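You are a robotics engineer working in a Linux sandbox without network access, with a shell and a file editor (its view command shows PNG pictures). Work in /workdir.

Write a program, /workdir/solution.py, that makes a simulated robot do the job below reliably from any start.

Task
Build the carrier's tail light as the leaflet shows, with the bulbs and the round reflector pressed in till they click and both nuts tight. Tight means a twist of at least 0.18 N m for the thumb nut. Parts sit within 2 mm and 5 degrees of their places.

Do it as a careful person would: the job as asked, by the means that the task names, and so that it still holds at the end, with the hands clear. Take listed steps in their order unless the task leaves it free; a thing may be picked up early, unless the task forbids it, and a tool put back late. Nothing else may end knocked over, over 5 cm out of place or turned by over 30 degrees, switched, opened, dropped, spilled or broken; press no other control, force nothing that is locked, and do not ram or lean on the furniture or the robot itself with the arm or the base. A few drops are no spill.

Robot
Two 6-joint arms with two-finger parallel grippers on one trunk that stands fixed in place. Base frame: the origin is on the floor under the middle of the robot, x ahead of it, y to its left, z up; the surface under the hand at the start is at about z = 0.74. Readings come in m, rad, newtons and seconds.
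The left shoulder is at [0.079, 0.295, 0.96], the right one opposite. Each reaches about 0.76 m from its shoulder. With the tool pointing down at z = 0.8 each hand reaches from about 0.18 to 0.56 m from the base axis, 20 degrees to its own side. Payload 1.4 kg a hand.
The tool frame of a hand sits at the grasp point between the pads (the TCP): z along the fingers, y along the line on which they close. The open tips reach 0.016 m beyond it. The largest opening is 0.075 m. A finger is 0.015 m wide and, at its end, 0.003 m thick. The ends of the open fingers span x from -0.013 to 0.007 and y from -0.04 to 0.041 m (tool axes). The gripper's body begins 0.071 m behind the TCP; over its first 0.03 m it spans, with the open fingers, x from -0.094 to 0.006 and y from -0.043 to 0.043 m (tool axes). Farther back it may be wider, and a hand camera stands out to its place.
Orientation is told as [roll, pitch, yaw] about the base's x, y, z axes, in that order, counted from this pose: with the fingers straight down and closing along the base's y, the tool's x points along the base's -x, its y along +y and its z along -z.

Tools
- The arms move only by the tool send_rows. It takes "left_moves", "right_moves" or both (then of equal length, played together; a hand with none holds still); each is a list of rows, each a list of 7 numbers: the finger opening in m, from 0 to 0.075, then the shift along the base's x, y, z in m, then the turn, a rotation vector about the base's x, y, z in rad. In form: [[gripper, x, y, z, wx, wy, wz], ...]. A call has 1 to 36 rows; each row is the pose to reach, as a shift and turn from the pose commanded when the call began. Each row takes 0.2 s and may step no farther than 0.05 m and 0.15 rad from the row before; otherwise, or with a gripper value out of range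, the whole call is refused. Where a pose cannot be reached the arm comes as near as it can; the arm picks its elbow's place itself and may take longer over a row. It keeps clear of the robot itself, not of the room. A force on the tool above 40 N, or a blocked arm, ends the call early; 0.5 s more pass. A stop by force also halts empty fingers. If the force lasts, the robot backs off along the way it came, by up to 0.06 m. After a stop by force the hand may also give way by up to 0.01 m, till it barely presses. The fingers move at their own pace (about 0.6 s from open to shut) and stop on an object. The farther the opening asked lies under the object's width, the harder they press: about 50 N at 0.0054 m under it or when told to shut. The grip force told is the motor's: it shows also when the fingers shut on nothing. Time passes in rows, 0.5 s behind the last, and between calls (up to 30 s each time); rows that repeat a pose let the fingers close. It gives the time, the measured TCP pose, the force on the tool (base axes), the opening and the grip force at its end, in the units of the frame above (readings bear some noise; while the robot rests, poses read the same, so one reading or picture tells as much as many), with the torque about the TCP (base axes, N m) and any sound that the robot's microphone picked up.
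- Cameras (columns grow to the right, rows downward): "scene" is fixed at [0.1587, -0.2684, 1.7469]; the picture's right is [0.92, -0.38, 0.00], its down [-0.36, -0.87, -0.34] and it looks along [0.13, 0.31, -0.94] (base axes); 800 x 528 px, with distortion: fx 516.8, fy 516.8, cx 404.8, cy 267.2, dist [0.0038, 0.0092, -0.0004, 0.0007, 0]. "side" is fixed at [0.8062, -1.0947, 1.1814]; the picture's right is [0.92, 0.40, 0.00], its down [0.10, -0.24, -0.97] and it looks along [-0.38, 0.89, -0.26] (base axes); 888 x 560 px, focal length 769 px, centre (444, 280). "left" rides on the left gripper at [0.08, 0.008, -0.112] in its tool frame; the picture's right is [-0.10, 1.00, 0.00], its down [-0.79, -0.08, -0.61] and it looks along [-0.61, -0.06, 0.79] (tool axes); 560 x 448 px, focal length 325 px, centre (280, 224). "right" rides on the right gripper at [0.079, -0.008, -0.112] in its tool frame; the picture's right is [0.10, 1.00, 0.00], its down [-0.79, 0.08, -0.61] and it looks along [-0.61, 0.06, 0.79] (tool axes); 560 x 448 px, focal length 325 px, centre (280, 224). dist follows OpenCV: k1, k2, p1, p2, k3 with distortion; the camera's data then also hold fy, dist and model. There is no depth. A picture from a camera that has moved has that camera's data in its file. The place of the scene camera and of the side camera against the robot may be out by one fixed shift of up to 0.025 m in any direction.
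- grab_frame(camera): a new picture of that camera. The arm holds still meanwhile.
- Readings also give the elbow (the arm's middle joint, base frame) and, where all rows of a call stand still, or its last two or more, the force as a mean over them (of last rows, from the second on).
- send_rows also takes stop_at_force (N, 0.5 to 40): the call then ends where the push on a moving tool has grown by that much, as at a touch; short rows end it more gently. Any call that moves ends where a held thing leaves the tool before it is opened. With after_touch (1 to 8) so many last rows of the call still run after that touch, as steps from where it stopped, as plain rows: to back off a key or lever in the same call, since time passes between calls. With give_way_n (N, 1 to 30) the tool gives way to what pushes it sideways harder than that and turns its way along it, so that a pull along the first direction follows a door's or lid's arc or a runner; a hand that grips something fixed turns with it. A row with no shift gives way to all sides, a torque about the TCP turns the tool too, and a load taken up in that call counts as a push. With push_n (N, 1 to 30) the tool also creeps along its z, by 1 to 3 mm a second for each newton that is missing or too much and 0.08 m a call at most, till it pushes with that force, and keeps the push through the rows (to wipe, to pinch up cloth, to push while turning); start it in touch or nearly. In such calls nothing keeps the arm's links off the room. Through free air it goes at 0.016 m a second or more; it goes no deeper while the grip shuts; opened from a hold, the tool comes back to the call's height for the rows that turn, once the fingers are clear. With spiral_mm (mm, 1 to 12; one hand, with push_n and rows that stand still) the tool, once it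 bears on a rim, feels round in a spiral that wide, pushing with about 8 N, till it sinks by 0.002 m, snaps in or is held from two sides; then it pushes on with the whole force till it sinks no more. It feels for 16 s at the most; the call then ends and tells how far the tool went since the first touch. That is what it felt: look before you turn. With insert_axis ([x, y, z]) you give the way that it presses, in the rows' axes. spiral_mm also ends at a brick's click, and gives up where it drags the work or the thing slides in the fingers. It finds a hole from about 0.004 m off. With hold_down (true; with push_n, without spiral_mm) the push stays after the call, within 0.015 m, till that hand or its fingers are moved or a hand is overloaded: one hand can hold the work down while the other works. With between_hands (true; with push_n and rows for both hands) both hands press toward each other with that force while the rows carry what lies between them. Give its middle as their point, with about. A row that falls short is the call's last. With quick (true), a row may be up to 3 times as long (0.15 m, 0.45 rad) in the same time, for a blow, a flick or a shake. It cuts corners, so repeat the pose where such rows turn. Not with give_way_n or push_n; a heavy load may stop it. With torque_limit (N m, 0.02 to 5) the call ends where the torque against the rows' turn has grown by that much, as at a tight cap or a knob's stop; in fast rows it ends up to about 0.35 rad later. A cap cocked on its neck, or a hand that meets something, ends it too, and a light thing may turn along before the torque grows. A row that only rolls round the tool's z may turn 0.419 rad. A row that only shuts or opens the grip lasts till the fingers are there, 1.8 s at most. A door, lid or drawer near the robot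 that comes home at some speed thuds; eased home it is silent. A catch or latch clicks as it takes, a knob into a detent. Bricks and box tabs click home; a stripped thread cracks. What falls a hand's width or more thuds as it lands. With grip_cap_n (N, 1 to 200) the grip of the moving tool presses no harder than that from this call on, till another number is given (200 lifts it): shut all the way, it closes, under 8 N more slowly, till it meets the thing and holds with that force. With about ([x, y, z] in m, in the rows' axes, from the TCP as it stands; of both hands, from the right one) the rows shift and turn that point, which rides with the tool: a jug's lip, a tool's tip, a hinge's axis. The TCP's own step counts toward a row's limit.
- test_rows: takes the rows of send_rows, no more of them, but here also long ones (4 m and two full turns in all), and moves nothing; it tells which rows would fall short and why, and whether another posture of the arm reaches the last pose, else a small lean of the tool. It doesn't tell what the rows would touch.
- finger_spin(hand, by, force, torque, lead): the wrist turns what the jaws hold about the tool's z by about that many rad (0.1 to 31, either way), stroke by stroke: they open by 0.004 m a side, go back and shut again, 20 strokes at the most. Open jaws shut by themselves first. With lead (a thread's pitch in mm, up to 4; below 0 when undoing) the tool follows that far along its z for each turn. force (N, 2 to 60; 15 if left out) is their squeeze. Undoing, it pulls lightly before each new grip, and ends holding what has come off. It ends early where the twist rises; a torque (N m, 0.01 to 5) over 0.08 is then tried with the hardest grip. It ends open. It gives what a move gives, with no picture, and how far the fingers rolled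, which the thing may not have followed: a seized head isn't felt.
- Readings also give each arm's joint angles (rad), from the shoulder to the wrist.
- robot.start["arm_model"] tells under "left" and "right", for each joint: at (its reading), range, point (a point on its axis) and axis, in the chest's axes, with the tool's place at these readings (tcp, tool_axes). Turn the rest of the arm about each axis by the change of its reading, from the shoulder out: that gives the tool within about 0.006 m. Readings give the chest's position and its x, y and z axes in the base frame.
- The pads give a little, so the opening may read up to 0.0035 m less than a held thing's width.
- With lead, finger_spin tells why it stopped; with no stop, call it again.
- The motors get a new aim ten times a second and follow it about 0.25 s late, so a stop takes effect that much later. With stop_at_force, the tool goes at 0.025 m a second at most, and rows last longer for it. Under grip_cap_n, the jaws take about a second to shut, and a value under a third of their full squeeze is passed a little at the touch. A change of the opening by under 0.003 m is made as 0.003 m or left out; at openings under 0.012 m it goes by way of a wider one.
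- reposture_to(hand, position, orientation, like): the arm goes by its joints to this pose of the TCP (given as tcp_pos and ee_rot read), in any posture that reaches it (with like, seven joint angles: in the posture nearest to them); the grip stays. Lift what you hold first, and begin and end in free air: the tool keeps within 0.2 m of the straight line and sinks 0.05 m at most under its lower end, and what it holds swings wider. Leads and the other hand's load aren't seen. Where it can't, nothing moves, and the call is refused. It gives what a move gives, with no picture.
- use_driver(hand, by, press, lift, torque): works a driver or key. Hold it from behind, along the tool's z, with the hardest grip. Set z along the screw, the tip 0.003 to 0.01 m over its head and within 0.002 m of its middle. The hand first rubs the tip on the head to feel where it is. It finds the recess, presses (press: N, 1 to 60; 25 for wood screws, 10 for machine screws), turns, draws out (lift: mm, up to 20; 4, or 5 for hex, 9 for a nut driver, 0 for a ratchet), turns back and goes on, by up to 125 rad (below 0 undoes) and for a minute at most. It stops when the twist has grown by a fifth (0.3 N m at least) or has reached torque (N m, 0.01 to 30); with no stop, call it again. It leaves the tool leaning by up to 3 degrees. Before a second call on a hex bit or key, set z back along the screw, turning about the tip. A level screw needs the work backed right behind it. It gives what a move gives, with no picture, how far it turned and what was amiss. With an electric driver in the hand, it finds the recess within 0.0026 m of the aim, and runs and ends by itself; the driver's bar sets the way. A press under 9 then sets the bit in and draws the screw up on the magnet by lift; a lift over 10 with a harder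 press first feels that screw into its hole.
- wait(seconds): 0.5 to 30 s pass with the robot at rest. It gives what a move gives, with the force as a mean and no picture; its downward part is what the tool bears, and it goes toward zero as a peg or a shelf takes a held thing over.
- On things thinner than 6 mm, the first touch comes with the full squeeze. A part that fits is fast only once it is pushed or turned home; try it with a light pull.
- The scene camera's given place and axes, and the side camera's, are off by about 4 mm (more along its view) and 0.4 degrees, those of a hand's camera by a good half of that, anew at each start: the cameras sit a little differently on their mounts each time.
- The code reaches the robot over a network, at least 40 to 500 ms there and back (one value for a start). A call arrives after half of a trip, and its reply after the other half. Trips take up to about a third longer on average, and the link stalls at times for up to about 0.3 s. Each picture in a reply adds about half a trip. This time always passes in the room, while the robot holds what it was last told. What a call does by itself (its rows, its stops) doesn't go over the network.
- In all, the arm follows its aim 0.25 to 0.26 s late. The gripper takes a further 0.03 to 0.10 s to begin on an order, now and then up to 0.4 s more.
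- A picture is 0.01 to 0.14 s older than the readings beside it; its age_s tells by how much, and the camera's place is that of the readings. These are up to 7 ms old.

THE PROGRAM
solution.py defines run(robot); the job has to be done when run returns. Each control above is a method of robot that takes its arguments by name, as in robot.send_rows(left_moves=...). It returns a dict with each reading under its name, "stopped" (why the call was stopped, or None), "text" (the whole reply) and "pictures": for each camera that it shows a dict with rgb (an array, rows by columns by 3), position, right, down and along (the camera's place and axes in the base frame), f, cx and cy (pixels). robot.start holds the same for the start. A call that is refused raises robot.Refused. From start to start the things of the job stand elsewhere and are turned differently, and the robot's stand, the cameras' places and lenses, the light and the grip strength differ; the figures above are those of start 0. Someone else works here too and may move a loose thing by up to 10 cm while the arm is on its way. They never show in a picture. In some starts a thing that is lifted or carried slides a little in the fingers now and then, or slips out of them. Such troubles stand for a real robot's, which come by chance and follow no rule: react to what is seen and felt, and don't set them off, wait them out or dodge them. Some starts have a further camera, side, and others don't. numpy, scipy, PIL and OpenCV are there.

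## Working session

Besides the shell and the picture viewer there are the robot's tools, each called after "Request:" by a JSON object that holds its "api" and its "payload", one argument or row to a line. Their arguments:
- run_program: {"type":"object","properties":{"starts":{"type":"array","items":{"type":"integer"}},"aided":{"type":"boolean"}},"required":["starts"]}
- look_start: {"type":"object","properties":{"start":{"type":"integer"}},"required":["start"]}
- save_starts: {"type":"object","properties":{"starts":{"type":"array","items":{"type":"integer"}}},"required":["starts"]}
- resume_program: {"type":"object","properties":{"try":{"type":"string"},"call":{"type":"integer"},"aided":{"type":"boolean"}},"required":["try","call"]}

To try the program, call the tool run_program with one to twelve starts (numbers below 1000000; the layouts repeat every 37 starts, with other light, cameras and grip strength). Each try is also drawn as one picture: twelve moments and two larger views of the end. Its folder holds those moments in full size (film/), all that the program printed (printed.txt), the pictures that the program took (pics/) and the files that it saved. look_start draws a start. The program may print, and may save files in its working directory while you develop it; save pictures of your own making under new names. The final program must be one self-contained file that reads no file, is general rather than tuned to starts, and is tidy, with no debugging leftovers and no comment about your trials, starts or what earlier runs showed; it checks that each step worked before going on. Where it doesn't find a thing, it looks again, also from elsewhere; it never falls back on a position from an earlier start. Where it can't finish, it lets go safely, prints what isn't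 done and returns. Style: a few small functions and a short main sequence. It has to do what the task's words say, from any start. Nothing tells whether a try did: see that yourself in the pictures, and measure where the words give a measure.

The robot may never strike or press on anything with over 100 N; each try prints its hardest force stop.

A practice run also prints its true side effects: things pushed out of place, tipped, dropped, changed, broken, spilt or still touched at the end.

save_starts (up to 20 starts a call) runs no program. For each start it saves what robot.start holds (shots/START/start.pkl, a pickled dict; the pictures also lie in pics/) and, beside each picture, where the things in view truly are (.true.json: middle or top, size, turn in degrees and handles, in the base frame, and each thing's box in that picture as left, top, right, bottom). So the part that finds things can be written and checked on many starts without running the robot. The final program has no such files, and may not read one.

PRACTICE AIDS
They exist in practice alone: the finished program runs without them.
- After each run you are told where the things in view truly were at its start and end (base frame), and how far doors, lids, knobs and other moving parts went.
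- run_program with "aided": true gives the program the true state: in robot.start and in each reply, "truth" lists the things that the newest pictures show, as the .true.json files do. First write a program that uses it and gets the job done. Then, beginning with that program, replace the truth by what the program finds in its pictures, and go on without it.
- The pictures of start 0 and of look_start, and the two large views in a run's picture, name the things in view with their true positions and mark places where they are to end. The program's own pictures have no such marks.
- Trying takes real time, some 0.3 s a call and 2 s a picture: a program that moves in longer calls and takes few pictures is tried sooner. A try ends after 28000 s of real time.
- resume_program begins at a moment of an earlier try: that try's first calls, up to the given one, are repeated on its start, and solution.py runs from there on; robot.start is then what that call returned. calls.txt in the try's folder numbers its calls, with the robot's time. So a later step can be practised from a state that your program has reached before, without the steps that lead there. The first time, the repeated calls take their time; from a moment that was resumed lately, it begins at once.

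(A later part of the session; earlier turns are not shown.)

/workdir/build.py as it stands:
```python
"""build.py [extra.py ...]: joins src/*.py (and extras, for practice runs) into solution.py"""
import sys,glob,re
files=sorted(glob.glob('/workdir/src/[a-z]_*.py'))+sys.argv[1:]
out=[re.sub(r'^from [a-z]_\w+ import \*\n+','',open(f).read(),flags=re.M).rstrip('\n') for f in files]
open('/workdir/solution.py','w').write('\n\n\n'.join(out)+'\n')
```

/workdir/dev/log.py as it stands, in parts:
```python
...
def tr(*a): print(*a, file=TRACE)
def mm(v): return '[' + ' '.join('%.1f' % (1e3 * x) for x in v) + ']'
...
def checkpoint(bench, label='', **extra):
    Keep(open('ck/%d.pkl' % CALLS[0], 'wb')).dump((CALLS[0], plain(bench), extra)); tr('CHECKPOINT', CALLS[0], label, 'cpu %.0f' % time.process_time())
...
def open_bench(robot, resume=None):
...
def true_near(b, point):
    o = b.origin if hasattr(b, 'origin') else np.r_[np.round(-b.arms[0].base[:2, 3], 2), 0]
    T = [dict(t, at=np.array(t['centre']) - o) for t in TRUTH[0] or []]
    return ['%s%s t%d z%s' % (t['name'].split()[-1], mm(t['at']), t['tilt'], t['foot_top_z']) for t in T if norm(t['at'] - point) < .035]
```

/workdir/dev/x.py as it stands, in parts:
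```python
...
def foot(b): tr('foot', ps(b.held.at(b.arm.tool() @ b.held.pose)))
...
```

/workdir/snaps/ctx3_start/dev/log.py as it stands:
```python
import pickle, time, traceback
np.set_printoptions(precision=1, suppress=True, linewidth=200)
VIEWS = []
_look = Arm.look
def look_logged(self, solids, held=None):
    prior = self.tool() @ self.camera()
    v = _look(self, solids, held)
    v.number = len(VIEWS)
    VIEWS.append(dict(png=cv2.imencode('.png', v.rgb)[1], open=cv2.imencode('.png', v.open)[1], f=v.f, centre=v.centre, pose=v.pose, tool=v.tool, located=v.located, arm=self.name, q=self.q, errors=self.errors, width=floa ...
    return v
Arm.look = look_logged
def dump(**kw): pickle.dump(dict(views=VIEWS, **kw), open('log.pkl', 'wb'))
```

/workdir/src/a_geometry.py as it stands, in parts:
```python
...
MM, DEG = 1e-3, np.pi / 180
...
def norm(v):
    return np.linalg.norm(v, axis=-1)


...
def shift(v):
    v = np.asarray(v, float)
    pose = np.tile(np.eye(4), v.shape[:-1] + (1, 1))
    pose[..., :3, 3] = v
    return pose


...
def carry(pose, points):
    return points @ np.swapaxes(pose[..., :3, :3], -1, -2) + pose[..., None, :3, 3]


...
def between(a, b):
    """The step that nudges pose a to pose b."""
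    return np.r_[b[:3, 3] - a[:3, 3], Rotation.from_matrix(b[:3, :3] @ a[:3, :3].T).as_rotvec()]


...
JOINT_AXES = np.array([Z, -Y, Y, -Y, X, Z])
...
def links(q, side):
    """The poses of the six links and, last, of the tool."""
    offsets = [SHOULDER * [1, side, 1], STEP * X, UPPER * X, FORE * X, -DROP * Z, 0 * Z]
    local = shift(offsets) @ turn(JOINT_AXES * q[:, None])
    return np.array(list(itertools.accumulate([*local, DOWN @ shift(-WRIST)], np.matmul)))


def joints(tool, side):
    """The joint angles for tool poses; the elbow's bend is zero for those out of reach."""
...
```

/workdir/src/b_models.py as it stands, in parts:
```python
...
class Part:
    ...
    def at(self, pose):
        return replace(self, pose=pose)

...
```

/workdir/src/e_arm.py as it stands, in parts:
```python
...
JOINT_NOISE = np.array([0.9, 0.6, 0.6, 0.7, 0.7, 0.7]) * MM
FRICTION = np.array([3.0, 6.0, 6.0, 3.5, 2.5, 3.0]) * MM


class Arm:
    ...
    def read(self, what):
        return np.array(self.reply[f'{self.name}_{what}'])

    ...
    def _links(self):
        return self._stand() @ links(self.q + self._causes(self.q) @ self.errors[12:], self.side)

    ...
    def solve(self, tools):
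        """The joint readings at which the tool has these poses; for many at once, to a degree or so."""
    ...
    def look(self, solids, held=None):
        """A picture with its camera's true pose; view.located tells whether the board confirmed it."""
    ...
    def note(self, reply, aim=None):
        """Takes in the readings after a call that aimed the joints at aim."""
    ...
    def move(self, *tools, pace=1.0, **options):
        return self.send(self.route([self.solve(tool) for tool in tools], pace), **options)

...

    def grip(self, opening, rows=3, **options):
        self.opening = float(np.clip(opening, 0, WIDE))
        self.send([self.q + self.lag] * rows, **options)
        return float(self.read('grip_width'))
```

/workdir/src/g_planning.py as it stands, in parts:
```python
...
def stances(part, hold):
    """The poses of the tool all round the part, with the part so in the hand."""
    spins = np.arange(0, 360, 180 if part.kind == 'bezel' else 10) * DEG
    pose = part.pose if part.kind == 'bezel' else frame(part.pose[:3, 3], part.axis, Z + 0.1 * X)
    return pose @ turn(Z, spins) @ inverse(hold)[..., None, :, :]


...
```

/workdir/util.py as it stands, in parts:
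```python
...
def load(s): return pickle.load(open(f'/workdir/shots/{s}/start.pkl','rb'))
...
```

Request:
{"api": "resume_program", "payload": {
  "try": "009_start0",
  "call": 52
}}

```text
start 0: the program ran to its end; ended at 289 s after 124 calls; force stops 0; side effects: none; picture: runs/013_start0/film.png
truly, at the start (base frame, m): reflector cup middle [0.463, 0.322, 0.76], turned -90.0 degrees; orange lens middle [0.221, 0.174, 0.773], turned 143.0 degrees; reflector cup middle [0.52, 0.297, 0.756], turned 88.0 degrees; red lens middle [0.223, 0.051, 0.773], turned 91.0 degrees; reflector cup middle [0.391, 0.322, 0.76], turned -90.0 degrees; red lens middle [0.254, -0.33, 0.769], turned -54.0 degrees; reflector cup middle [0.31, 0.257, 0.76], turned 57.0 degrees; white lens middle [0.206, -0.108, 0.773], turned 121.0 degrees; reflector cup middle [0.305, 0.37, 0.757], turned -161.0 degrees; red lens middle [0.211, 0.37, 0.769], turned 144.0 degrees; lens bezel middle [0.47, 0.02, 0.763], turned -90.0 degrees; push-fit bulb middle [0.4, -0.206, 0.767], turned -90.0 degrees; push-fit bulb middle [0.4, -0.248, 0.767], turned -90.0 degrees; push-fit bulb middle [0.541, -0.251, 0.749], turned 123.0 degrees; push-fit bulb middle [0.198, -0.198, 0.758], turned -6.0 degrees; push-fit bulb middle [0.372, -0.287, 0.758], turned 87.0 degrees
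truly, at the end (base frame, m): reflector cup middle [0.463, 0.322, 0.76], turned -90.0 degrees; orange lens middle [0.221, 0.174, 0.773], turned 143.0 degrees; reflector cup middle [0.52, 0.297, 0.756], turned 88.0 degrees; red lens middle [0.223, 0.051, 0.773], turned 91.0 degrees; reflector cup middle [0.391, 0.322, 0.76], turned -90.0 degrees; red lens middle [0.254, -0.33, 0.769], turned -54.0 degrees; reflector cup middle [0.31, 0.257, 0.76], turned 57.0 degrees; white lens middle [0.206, -0.108, 0.773], turned 121.0 degrees; reflector cup middle [0.305, 0.37, 0.757], turned -161.0 degrees; red lens middle [0.211, 0.37, 0.769], turned 144.0 degrees; lens bezel middle [0.47, 0.02, 0.763], turned -90.0 degrees; push-fit bulb middle [0.4, -0.206, 0.767], turned -90.0 degrees; push-fit bulb middle [0.4, -0.248, 0.767], turned -90.0 degrees; push-fit bulb middle [0.541, -0.251, 0.749], turned 123.0 degrees; push-fit bulb middle [0.198, -0.195, 0.758], turned 82.0 degrees; push-fit bulb middle [0.374, -0.287, 0.759], turned 0.0 degrees
```

```bash
cd /workdir && grep -i 'stopped\|force on' runs/013_start0/trace.txt | cut -c1-600; cat > tmp/k1.py <<'E'
from dv import *
D=pickle.load(open('runs/013_start0/D.pkl','rb'))
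def jac(q,side):
    P=links(q,side); ax=np.einsum('kij,kj->ki',P[:6,:3,:3],JOINT_AXES)
    return np.c_[np.cross(ax,P[6,:3,3]-P[:6,:3,3]),ax].T
print([k for k in D[0]['r2'] if k.startswith('right')])
np.set_printoptions(precision=2)
for part in (D[:24],D[24:]):
    E=np.array([joints(d['cmd'],-1)-d['q'] for d in part])
    T=np.array([-jac(d['q'],-1).T@np.r_[d['r2']['right_mean force'],d['r2']['right_ft_torque']] for d in part])
    for j in range(6):
        A=np.c_[E[:,j],np.ones(len(E))]; x=np.linalg.lstsq(A,T[:,j],rcond=None)[0]
        print(j,'K %.1f off %.3f rms %.3f  range e %.0f..%.0f mrad'%(*x,np.std(A@x-T[:,j]),E[:,j].min()*1e3,E[:,j].max()*1e3))
    for d,e,t in list(zip(part,E,T))[:6]+list(zip(part,E,T))[-5:]: print((e*1e3).round(0),t,np.array(d['r2']['right_mean force']),np.array(d['r']['right_mean force']),np.array(d['r2']['right_tcp_pos'])*1e3, d['view'] is not None and (d['view'][:3,3]*1e3).round(1))
E
./py tmp/k1.py
```

```text
 #113 188s send_r r n1 [1.8 1.2 -19.9] {'stop_at_force': 8} tcp[276.7 -71.4 766.4] F[0.1 0.3 1.3] w0.0/38 stopped in row 1 (right hand): TOUCH 
stopped in row 1 (right hand): the force on the tool changed by as much as was asked; the commanded pose now lies on the row's line, as far along as the tool got
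stopped in row 1 (right hand): the force on the tool changed by as much as was asked; the commanded pose now lies on the row's line, as far along as the tool got
 #175 288s send_r r n1 [1.4 -2.7 -25.0] {'stop_at_force': 8} tcp[386.1 62.1 788.7] F[-3.2 -3.2 -0.4] w0.0/39 stopped in row 1 (right hand): TOUCH 
stopped in row 1 (right hand): the force on the tool changed by as much as was asked; the commanded pose now lies on the row's line, as far along as the tool got
stopped in row 1 (right hand): the force on the tool changed by as much as was asked; the commanded pose now lies on the row's line, as far along as the tool got
['right_tcp_pos', 'right_ee_rot', 'right_contact_force', 'right_mean force', 'right_ft_torque', 'right_grip_width', 'right_gripper_force', 'right_joint angles', 'right_elbow']
0 K 38.4 off -0.108 rms 0.137  range e -6..13 mrad
1 K 71.6 off -0.477 rms 0.505  range e -80..7 mrad
2 K 69.1 off 0.027 rms 0.560  range e -2..39 mrad
3 K 11.5 off -0.128 rms 0.502  range e 0..127 mrad
4 K 9.6 off -0.034 rms 0.101  range e -28..7 mrad
5 K 4.9 off 0.033 rms 0.048  range e -18..8 mrad
[-2.  1. -2.  2. -3.  2.] [ 0.15 -0.2  -0.31  0.33  0.06 -0.04] [-0.62 -1.34  1.42] [-0.95 -1.52  1.23] [274.4 -71.1 766.6] [ -94.6 -102.4  765.8]
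[ -1. -18.   5.  27.  -2.   2.] [-0.17 -1.14 -0.26  0.76 -0.14  0.01] [-2.34 -1.6   5.39] [-2.23 -1.98  6.07] [275.1 -71.1 766.1] False
[  1. -37.  10.  53.  -3.   1.] [-0.14 -2.49  0.07  1.22 -0.06  0.01] [-3.05 -2.4  10.73] [-3.23 -2.37 11.1 ] [275.3 -71.6 765.2] False
[ -0. -54.  20.  85.  -2.   2.] [-0.03 -3.79  0.62  1.5  -0.09  0.01] [-3.   -2.81 15.46] [-3.43 -3.3  15.69] [275.1 -71.2 764.7] [ -93.1 -102.1  764.1]
[ -1. -75.  22. 108.  -2.   3.] [ 0.01 -5.26  1.18  1.79 -0.09 -0.04] [-3.24 -3.39 20.71] [-3.22 -3.44 20.87] [274.9 -71.  764. ] False
[ -1. -75.  34. 126. -15.   8.] [-0.16 -6.    2.15  1.54 -0.31  0.1 ] [-2.05 -1.01 21.88] [-2.82 -1.59 21.76] [275.8 -71.4 764. ] False
[  4. -49.  28.  92. -12. -18.] [-0.15 -4.32  2.31  0.49 -0.15 -0.02] [ 0.26  0.72 14.62] [ 1.23  1.4  14.26] [275.8 -71.2 764.8] False
[  3. -35.  15.  57. -11. -15.] [ 0.01 -3.09  2.21 -0.09 -0.11  0.  ] [1.63 1.53 9.42] [1.95 1.85 9.21] [275.7 -71.2 765.5] False
[  3. -14.  11.  32. -11. -15.] [-0.03 -1.76  1.6  -0.32 -0.06 -0.04] [1.75 1.67 4.72] [1.89 1.51 4.23] [275.7 -71.1 766. ] [ -94.5 -102.3  765.7]
[  3.   5.   6.   9. -11. -14.] [-0.02 -0.47  1.25 -0.77 -0.   -0.01] [ 2.29  2.3  -0.45] [ 2.31  2.08 -1.05] [275.3 -71.5 766.8] False
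[  3.   7.  -2.   0. -11. -11.] [ 0.08  0.06  0.33 -0.32 -0.02 -0.01] [ 0.97  0.62 -0.98] [ 1.04  0.95 -1.92] [274.4 -72.1 772.9] False
0 K 69.8 off 0.047 rms 0.186  range e -4..10 mrad
1 K 41.7 off -1.548 rms 1.464  range e -66..5 mrad
2 K 61.1 off 1.297 rms 0.945  range e -33..33 mrad
3 K -0.6 off 0.094 rms 1.156  range e -25..63 mrad
4 K 6.8 off 0.023 rms 0.065  range e -33..4 mrad
5 K 5.3 off 0.013 rms 0.066  range e -9..4 mrad
[-1.  5.  3.  2.  2.  2.] [ 0.11 -0.19  0.11 -0.    0.05  0.  ] [0.29 0.03 0.41] [0.26 0.01 0.65] [385.3  63.4 786.8] [ 17.8  30.  783.3]
[-1. -6. -1.  1.  3.  3.] [ 0.23 -1.8   1.66 -0.96  0.04  0.08] [3.46 3.25 2.32] [3.68 3.73 2.62] [385.9  64.1 783. ] False
[ -1. -12.  17.  25.   3.   3.] [ 0.25 -3.83  3.37 -1.85 -0.    0.14] [6.23 6.29 5.13] [6.44 6.21 5.74] [386.   64.3 782.5] False
[ -1. -24.  24.  43.   3.   3.] [ 0.15 -4.23  3.18 -1.28 -0.04  0.11] [4.79 4.94 6.8 ] [4.88 4.93 7.47] [385.9  64.  781.8] [ 18.1  30.3 779.2]
[ -1. -34.  32.  62.   1.   2.] [ 0.03 -4.61  2.65 -0.29 -0.04  0.03] [2.16 2.28 9.08] [1.53 1.36 9.61] [385.9  64.1 781.3] False
[  3. -29.  17.  48.   1.   4.] [ 0.41 -3.83  2.44 -0.49  0.07  0.07] [2.85 2.1  7.25] [3.98 3.3  6.86] [384.8  64.4 782.2] False
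[ -1. -33.   5.  29.   1.  -5.] [ 0.19 -3.72  2.32 -0.47  0.06 -0.02] [2.7  2.27 6.98] [4.79 4.85 6.94] [386.1  64.  781.7] False
[ -0. -26. -11.   5.   0.  -6.] [ 0.04 -2.19  1.32 -0.2   0.05 -0.01] [1.35 1.29 4.24] [0.62 0.2  3.53] [386.2  63.7 782.2] False
[ -2. -15. -18. -10.   1.  -3.] [ 0.11  0.12 -0.91  1.14  0.06 -0.1 ] [-2.95 -3.7   1.45] [-4.43 -5.18  1.34] [385.3  64.  782.8] [ 17.7  30.7 779.5]
[ -1.  -7. -33. -25.   1.  -4.] [ 0.08 -0.16  0.27 -0.24  0.08 -0.02] [ 0.84  0.64 -0.03] [ 0.8   0.77 -0.51] [384.6  62.4 783.6] False
[  1.  -5. -23. -19.   2.  -4.] [-0.15  0.61 -0.86  0.74 -0.01 -0.04] [-2.39 -2.2  -0.23] [-2.63 -2.81 -0.43] [386.1  62.4 793. ] False
```

```bash
cd /workdir && cat >> tmp/k1.py <<'E'
print()
np.set_printoptions(precision=2,linewidth=220)
K=np.array([80,80,80,10,10,10.])
for d in D[:7]+D[24:]:
    J=jac(d['q'],-1); e=joints(d['cmd'],-1)-d['q']
    w=-np.linalg.solve(J.T,K*e)
    print((e*1e3).round(0),w[:3].round(1),np.round(d['r2']['right_mean force'],1),w[3:],np.array(d['r2']['right_ft_torque']), (np.array(d['r2']['right_joint angles'])*1e3).round())
E
./py tmp/k1.py | sed -n '/^$/,$p'
```

```text
[-2.  1. -2.  2. -3.  2.] [-0.7 -0.1 -0.3] [-0.6 -1.3  1.4] [ 0.05 -0.09 -0.01] [ 0.04 -0.03  0.  ] [ 778.  579.    0. 1986.  543. 1569.  281.]
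[ -1. -18.   5.  27.  -2.   2.] [-1.3 -1.   5. ] [-2.3 -1.6  5.4] [ 0.15 -0.26 -0.03] [ 0.06 -0.08 -0.02] [ 777.  583.    0. 1984.  543. 1569.  281.]
[  1. -37.  10.  53.  -3.   1.] [-2.1 -2.4 10.1] [-3.  -2.4 10.7] [ 0.36 -0.46 -0.05] [-0.04 -0.16 -0.04] [ 775.  585.    0. 1984.  541. 1569.  279.]
[ -0. -54.  20.  85.  -2.   2.] [-1.5 -1.3 15.3] [-3.  -2.8 15.5] [-0.01 -0.27 -0.04] [-0.05 -0.12 -0.05] [ 777.  590.    0. 1977.  548. 1569.  281.]
[ -1. -75.  22. 108.  -2.   3.] [-4.1 -3.5 20.7] [-3.2 -3.4 20.7] [ 0.46 -0.89 -0.08] [-0.04 -0.17 -0.02] [ 777.  592.    0. 1977.  546. 1567.  281.]
[ -1. -75.  34. 126. -15.   8.] [-0.2  0.3 21.4] [-2.  -1.  21.9] [-0.33  0.08 -0.06] [-0.07 -0.05 -0.09] [ 775.  625.    0. 1929.  602. 1564.  260.]
[ -1. -53.  34. 120.   3. -12.] [ 3.6  3.3 16.9] [ 0.4 -0.2 17.4] [-1.38  1.02  0.24] [-0.18 -0.01  0.04] [ 763.  606.    0. 1958.  569. 1541.  283.]
[-1.  5.  3.  2.  2.  2.] [5.8 6.4 0.4] [0.3 0.  0.4] [-1.57  1.39  0.1 ] [-0.04  0.01 -0.01] [ 813. 1223.    0.  672. 1204. 1573.  318.]
[-1. -6. -1.  1.  3.  3.] [-4.2 -4.1  0.3] [3.5 3.2 2.3] [ 0.97 -1.02 -0.1 ] [-0.1   0.07 -0.03] [ 813. 1215.    0.  703. 1175. 1573.  318.]
[ -1. -12.  17.  25.   3.   3.] [11.3 12.4  4.6] [6.2 6.3 5.1] [-3.12  2.76  0.19] [-0.12  0.08 -0.03] [ 813. 1216.    0.  702. 1175. 1573.  318.]
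[ -1. -24.  24.  43.   3.   3.] [13.1 14.3  7.1] [4.8 4.9 6.8] [-3.68  3.25  0.23] [-0.15  0.1  -0.02] [ 813. 1216.    0.  703. 1173. 1573.  319.]
[ -1. -34.  32.  62.   1.   2.] [16.8 18.   9.9] [2.2 2.3 9.1] [-4.69  4.2   0.31] [-0.2   0.08  0.01] [ 813. 1218.    0.  705. 1171. 1573.  319.]
[  3. -29.  17.  48.   1.   4.] [3.8 3.5 6.4] [2.8 2.1 7.2] [-1.17  1.07  0.02] [-0.17  0.09 -0.05] [ 815. 1161.    0.  810. 1094. 1571.  311.]
[  1. -66. -22.  56.   4.   3.] [-62.6 -64.3   0.6] [-3.4 -3.8  9.3] [ 15.08 -14.71  -1.82] [-0.07 -0.07 -0.02] [ 801. 1276.    0.  595. 1243. 1536.  284.]
[ 10. -15.  33.  52.   0.  -9.] [26.3 25.2  8.2] [6.9 4.8 6.4] [-6.49  6.38  0.65] [-0.12  0.13  0.  ] [ 810. 1204.    0.  726. 1155. 1560.  332.]
[  4. -49.  -1.  60. -10.   3.] [-22.7 -24.7   4.8] [-3.2 -4.5  7.8] [ 5.64 -5.18 -0.55] [ 0.03  0.01 -0.03] [ 812. 1251.    0.  641. 1213. 1559.  297.]
[  8. -45.  -9.  14.  -3.  -9.] [-30.9 -35.    1.6] [3.6 2.1 7.2] [ 8.32 -7.47 -0.56] [-0.05  0.11  0.01] [ 817. 1248.    0.  642. 1216. 1581.  349.]
[ -0. -41. -22.  11.  -3.  -0.] [-58.5 -61.2  -3.9] [-4.9 -4.8  4.6] [ 14.62 -13.88  -1.19] [-0.01 -0.11 -0.01] [ 808. 1299.    0.  543. 1279. 1571.  335.]
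[  3. -17.  25.  33.  -7.  -1.] [14.7 14.8  6.2] [7.6 7.9 6.8] [-3.75  3.65  0.28] [-0.15  0.12  0.  ] [ 812. 1180.    0.  771. 1124. 1573.  333.]
[ -4. -60. -12.  36. -11.   1.] [-38.4 -39.1   3.4] [-4.2 -3.2  8.1] [ 9.35 -9.02 -0.79] [-0.01 -0.11 -0.01] [ 806. 1227.    0.  686. 1183. 1564.  305.]
[ -0. -50.  -3.  44.  -6.  -1.] [-29.6 -30.7   3.5] [-3.8 -3.4  7.8] [ 7.18 -6.92 -0.7 ] [-0.01 -0.15 -0.02] [ 805. 1267.    0.  611. 1234. 1555.  302.]
[ -2. -33.  13.  47. -13.  -7.] [-0.9 -0.7  6.1] [-3.2 -2.5  6.9] [ 0.   -0.02  0.07] [-0.02 -0.1   0.01] [ 798. 1255.    0.  635. 1218. 1539.  312.]
[  9. -51.  10.  63. -10.   3.] [ -8.9 -11.3   7.7] [ 2.6  1.2 10. ] [ 2.34 -1.95 -0.31] [-0.12  0.16 -0.06] [ 810. 1199.    0.  742. 1141. 1552.  305.]
[  9. -48.  21.  43. -15.  -2.] [ 1.  -1.1  8.6] [2.8 1.3 9.9] [ 0.01  0.34 -0.  ] [-0.13  0.17  0.01] [ 812. 1147.    0.  841. 1068. 1559.  309.]
[ -1. -37. -13.  13. -33.  -2.] [-30.9 -32.1   0.6] [-3.6 -3.3  5.6] [ 7.9  -7.16 -0.65] [0.13 0.   0.05] [ 808. 1236.    0.  667. 1197. 1562.  311.]
[  9. -22.  22.  54. -11.  -0.] [16.6 15.8  7.5] [-0.4 -2.1  6.9] [-4.09  4.16  0.22] [ 0.06  0.   -0.04] [ 819. 1257.    0.  627. 1223. 1578.  309.]
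[ -1. -33.   5.  29.   1.  -5.] [-8.7 -9.1  4.3] [2.7 2.3 7. ] [ 2.05 -2.05 -0.11] [-0.19  0.06  0.05] [ 813. 1210.    0.  717. 1161. 1573.  311.]
[ -0. -26. -11.   5.   0.  -6.] [-20.4 -21.7   0.4] [1.4 1.3 4.2] [ 5.21 -4.93 -0.34] [-0.16  0.02  0.03] [ 813. 1206.    0.  723. 1159. 1573.  311.]
[ -2. -15. -18. -10.   1.  -3.] [-23.6 -24.6  -2.3] [-3.  -3.7  1.4] [ 6.01 -5.71 -0.41] [ 0.02 -0.04  0.02] [ 813. 1211.    0.  710. 1169. 1573.  312.]
[ -1.  -7. -33. -25.   1.  -4.] [-34.9 -36.9  -6. ] [ 0.8  0.6 -0. ] [ 9.01 -8.44 -0.62] [-0.04 -0.03  0.02] [ 813. 1210.    0.  710. 1178. 1573.  312.]
[  1.  -5. -23. -19.   2.  -4.] [-25.6 -27.4  -5.2] [-2.4 -2.2 -0.2] [ 6.66 -6.19 -0.45] [ 0.01 -0.04  0.  ] [ 812. 1208.    0.  679. 1210. 1573.  312.]
```

```bash
cd /workdir && ./py - <<'E'
s=open('src/e_arm.py').read()
s=s.replace("""FRICTION = np.array([3.0, 6.0, 6.0, 3.5, 2.5, 3.0]) * MM
""","""FRICTION = np.array([3.0, 6.0, 6.0, 3.5, 2.5, 3.0]) * MM
GIVE = np.array([12.5, 13.5, 14, 105, 101, 100]) * MM  # rad for each N m on a joint
""")
s=s.replace("""    def grip(self""","""    def _levers(self, point):
        \"\"\"How a point of the hand shifts as each joint turns.\"\"\"
        poses = self._links()
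        return np.cross(np.einsum('kij,kj->ki', poses[:6, :3, :3], JOINT_AXES), carry(poses[6], point) - poses[:6, :3, 3])

    def press(self, tool, point, force):
        \"\"\"Lets a point of the hand push with this force, without drifting from that pose.\"\"\"
        start, aim = self.q + self.lag, self.solve(tool) + GIVE * (self._levers(point) @ force)
        rows = int(abs(aim - start).max() / 0.03) + 2
        moves = [[self.opening, *map(float, between(links(start, self.side)[6], links(q, self.side)[6]))]
                 for q in [*np.linspace(start, aim, rows)[1:], aim, aim]]
        reply = self.note(self.robot.send_rows(**{f'{self.name}_moves': moves}))
        self.lag = (aim - self.q) * (not reply['stopped'])
        return reply

    def grip(self""")
open('src/e_arm.py','w').write(s)
E
cat > dev/e2.py <<'E'
def run(robot):
    b = open_bench(robot, '/workdir/runs/011_start0/ck/102.pkl'); b.origin = np.array([.373, .02, 0]); L, R = b.arms
    seat = Part('bulb', shift([0, .112, .768]))
    tool = min(stances(seat, b.held.pose), key=lambda t: norm(between(t, R.tool())))
    tool = shift(seat.pose[:3, 3] - (R.tool() @ b.held.pose)[:3, 3]) @ R.tool()
    pt = b.held.pose[:3, 3]; e0 = R.errors.copy(), R.doubt.copy()
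    for n in (5, 10, 15, 20, 25, 30, 0):
        r = R.press(tool, pt, -n * Z); foot(b); tr('lag', mm(R.lag))
        v = b.look(); R.errors, R.doubt = e0; tr(true_near(b, R.tool()[:3, 3] - .02 * Z))
    R.grip(0.026)
    p = b.held.at(R.tool() @ b.held.pose); b.held = None; b.parts.append(p)
    R.move(shift(30 * MM * Z) @ tool)
    v = b.look(); tr(true_near(b, p.middle))
    checkpoint(b, 'bulb placed')
E
./py build.py dev/log.py dev/x.py dev/e2.py
```

```text
(no output)
```

Request:
{"api": "resume_program", "payload": {
  "try": "011_start0",
  "call": 102,
  "aided": true
}}

```text
start 0: the program ran to its end; ended at 162 s after 17 calls; force stops 0; side effects: none; picture: runs/014_start0/film.png
truly, at the start (base frame, m): reflector cup middle [0.463, 0.322, 0.76], turned -90.0 degrees; orange lens middle [0.221, 0.174, 0.773], turned 143.0 degrees; reflector cup middle [0.52, 0.297, 0.756], turned 88.0 degrees; red lens middle [0.223, 0.051, 0.773], turned 91.0 degrees; reflector cup middle [0.391, 0.322, 0.76], turned -90.0 degrees; red lens middle [0.254, -0.33, 0.769], turned -54.0 degrees; reflector cup middle [0.31, 0.257, 0.76], turned 57.0 degrees; white lens middle [0.206, -0.108, 0.773], turned 121.0 degrees; reflector cup middle [0.305, 0.37, 0.757], turned -161.0 degrees; red lens middle [0.211, 0.37, 0.769], turned 144.0 degrees; lens bezel middle [0.47, 0.02, 0.763], turned -90.0 degrees; push-fit bulb middle [0.4, -0.206, 0.767], turned -90.0 degrees; push-fit bulb middle [0.4, -0.248, 0.767], turned -90.0 degrees; push-fit bulb middle [0.541, -0.251, 0.749], turned 123.0 degrees; push-fit bulb middle [0.198, -0.198, 0.758], turned -6.0 degrees; push-fit bulb middle [0.372, -0.287, 0.758], turned 87.0 degrees
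truly, at the end (base frame, m): reflector cup middle [0.463, 0.322, 0.76], turned -90.0 degrees; orange lens middle [0.221, 0.174, 0.773], turned 143.0 degrees; reflector cup middle [0.52, 0.297, 0.756], turned 88.0 degrees; red lens middle [0.223, 0.051, 0.773], turned 91.0 degrees; reflector cup middle [0.391, 0.322, 0.76], turned -90.0 degrees; red lens middle [0.254, -0.33, 0.769], turned -54.0 degrees; reflector cup middle [0.373, 0.132, 0.78], turned 33.0 degrees; white lens middle [0.206, -0.108, 0.773], turned 121.0 degrees; reflector cup middle [0.305, 0.37, 0.757], turned -161.0 degrees; red lens middle [0.211, 0.37, 0.769], turned 144.0 degrees; lens bezel middle [0.47, 0.02, 0.763], turned -90.0 degrees; push-fit bulb middle [0.373, 0.132, 0.787], turned -167.0 degrees; push-fit bulb middle [0.4, -0.248, 0.767], turned -90.0 degrees; push-fit bulb middle [0.541, -0.251, 0.749], turned 123.0 degrees; push-fit bulb middle [0.198, -0.195, 0.758], turned 82.0 degrees; push-fit bulb middle [0.374, -0.287, 0.759], turned 0.0 degrees
```

```bash
cd /workdir && cut -c1-300 runs/014_start0/trace.txt
```

```text
 #103 145s send_r r n4 [-6.3 -12.2 -29.1]  tcp[367.1 142.4 816.0] F[-6.7 -9.5  3.7] w17.3/19 
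foot bulb[-1.4 110.5 768.3] ax(-0.3 -0.2)
lag [-1.2 -41.4 6.5 -12.3 -18.3 0.1]
 #104 look r ok tool [-0.1 111.3 810.2] corr [1.1 1.2 1.8] n 192 0.80
['cup[-1.0 112.0 780.0] t0 z[0.769, 0.791]', 'bulb[0.0 112.0 788.0] t1 z[0.77, 0.806]']
 #105 147s send_r r n4 [-6.9 -12.2 -22.5]  tcp[366.2 143.1 814.5] F[ 0.4 -1.2  9.7] w17.3/19 
foot bulb[-1.6 110.7 766.8] ax(-0.3 -0.1)
lag [-2.1 -72.4 25.0 -23.9 -35.4 1.0]
 #106 look r ok tool [-0.0 111.3 809.8] corr [1.4 0.9 2.8] n 189 0.81
['cup[-1.0 112.0 780.0] t0 z[0.769, 0.791]', 'bulb[0.0 112.0 788.0] t1 z[0.77, 0.806]']
 #107 149s send_r r n4 [-7.7 -13.0 -21.5]  tcp[364.5 143.2 812.9] F[-0.8 -1.3 15.5] w17.3/18 
foot bulb[-3.4 110.6 765.3] ax(0.0 0.2)
lag [-2.0 -100.4 49.6 -27.0 -56.1 1.3]
 #108 look r ok tool [-0.4 111.4 809.3] corr [2.6 0.8 4.4] n 190 0.80
['cup[-1.0 112.0 780.0] t0 z[0.769, 0.791]', 'bulb[-1.0 112.0 788.0] t1 z[0.77, 0.806]']
 #109 151s send_r r n4 [-6.9 -13.4 -20.3]  tcp[364.5 143.1 806.2] F[ 1.4  0.3 19.4] w17.6/19 heard: snap
foot bulb[-3.5 110.2 758.6] ax(0.2 0.5)
lag [-2.0 -120.3 69.0 -39.4 -73.2 5.5]
 #110 look r ok tool [-0.0 111.9 803.7] corr [2.9 1.5 5.5] n 183 0.81
['cup[-1.0 112.0 780.0] t0 z[0.769, 0.791]', 'bulb[0.0 112.0 787.0] t1 z[0.769, 0.805]']
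 #111 153s send_r r n4 [-7.3 -13.7 -19.3]  tcp[363.1 141.9 800.7] F[-0.7 -1.4 21.8] w17.6/19 
foot bulb[-5.0 108.6 753.3] ax(0.4 1.0)
lag [-2.9 -143.3 87.7 -43.3 -88.9 4.5]
 #112 look r ok tool [0.0 111.9 800.7] corr [4.3 2.8 8.2] n 180 0.84
['cup[0.0 112.0 780.0] t0 z[0.769, 0.791]', 'bulb[0.0 112.0 787.0] t1 z[0.769, 0.805]']
 #113 156s send_r r n4 [-6.6 -12.7 -18.2]  tcp[362.8 139.9 796.2] F[-0.6 -1.  26. ] w17.6/19 
foot bulb[-6.1 106.9 748.9] ax(0.6 1.1)
lag [0.1 -178.4 82.8 -58.1 -108.0 2.9]
 #114 look r UNLOCATED tool [-5.2 107.5 789.1] corr [0.0 0.0 0.0] n 179 0.64
['cup[0.0 111.0 780.0] t0 z[0.769, 0.791]', 'bulb[0.0 112.0 787.0] t1 z[0.769, 0.805]']
 #115 159s send_r r n9 [40.9 77.3 125.4]  tcp[366.9 144.3 811.2] F[ 2.3  1.2 -3.8] w17.6/19 
foot bulb[-2.0 112.3 763.6] ax(0.0 0.3)
lag [-3.4 22.8 27.9 19.0 1.2 2.6]
 #116 look r ok tool [0.1 111.8 801.9] corr [1.7 -0.3 -1.7] n 185 0.81
['cup[0.0 111.0 783.0] t0 z[0.771, 0.794]', 'bulb[-1.0 112.0 790.0] t0 z[0.772, 0.808]']
 #117 161s send_r r n3 [0.0 0.0 0.0]  tcp[366.1 144.1 813.1] F[0.9 1.9 0.9] w22.7/0 
 #118 162s send_r r n1 [3.4 -0.3 35.9]  tcp[369.1 142.9 851.5] F[ -9.1 -11.8  -1.1] w25.6/0 
 #119 look r ok tool [0.4 113.2 844.9] corr [0.4 1.3 1.0] n 223 0.86
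['cup[0.0 112.0 780.0] t0 z[0.769, 0.791]', 'bulb[0.0 112.0 787.0] t0 z[0.769, 0.805]']
CHECKPOINT 119 bulb placed cpu 1
```

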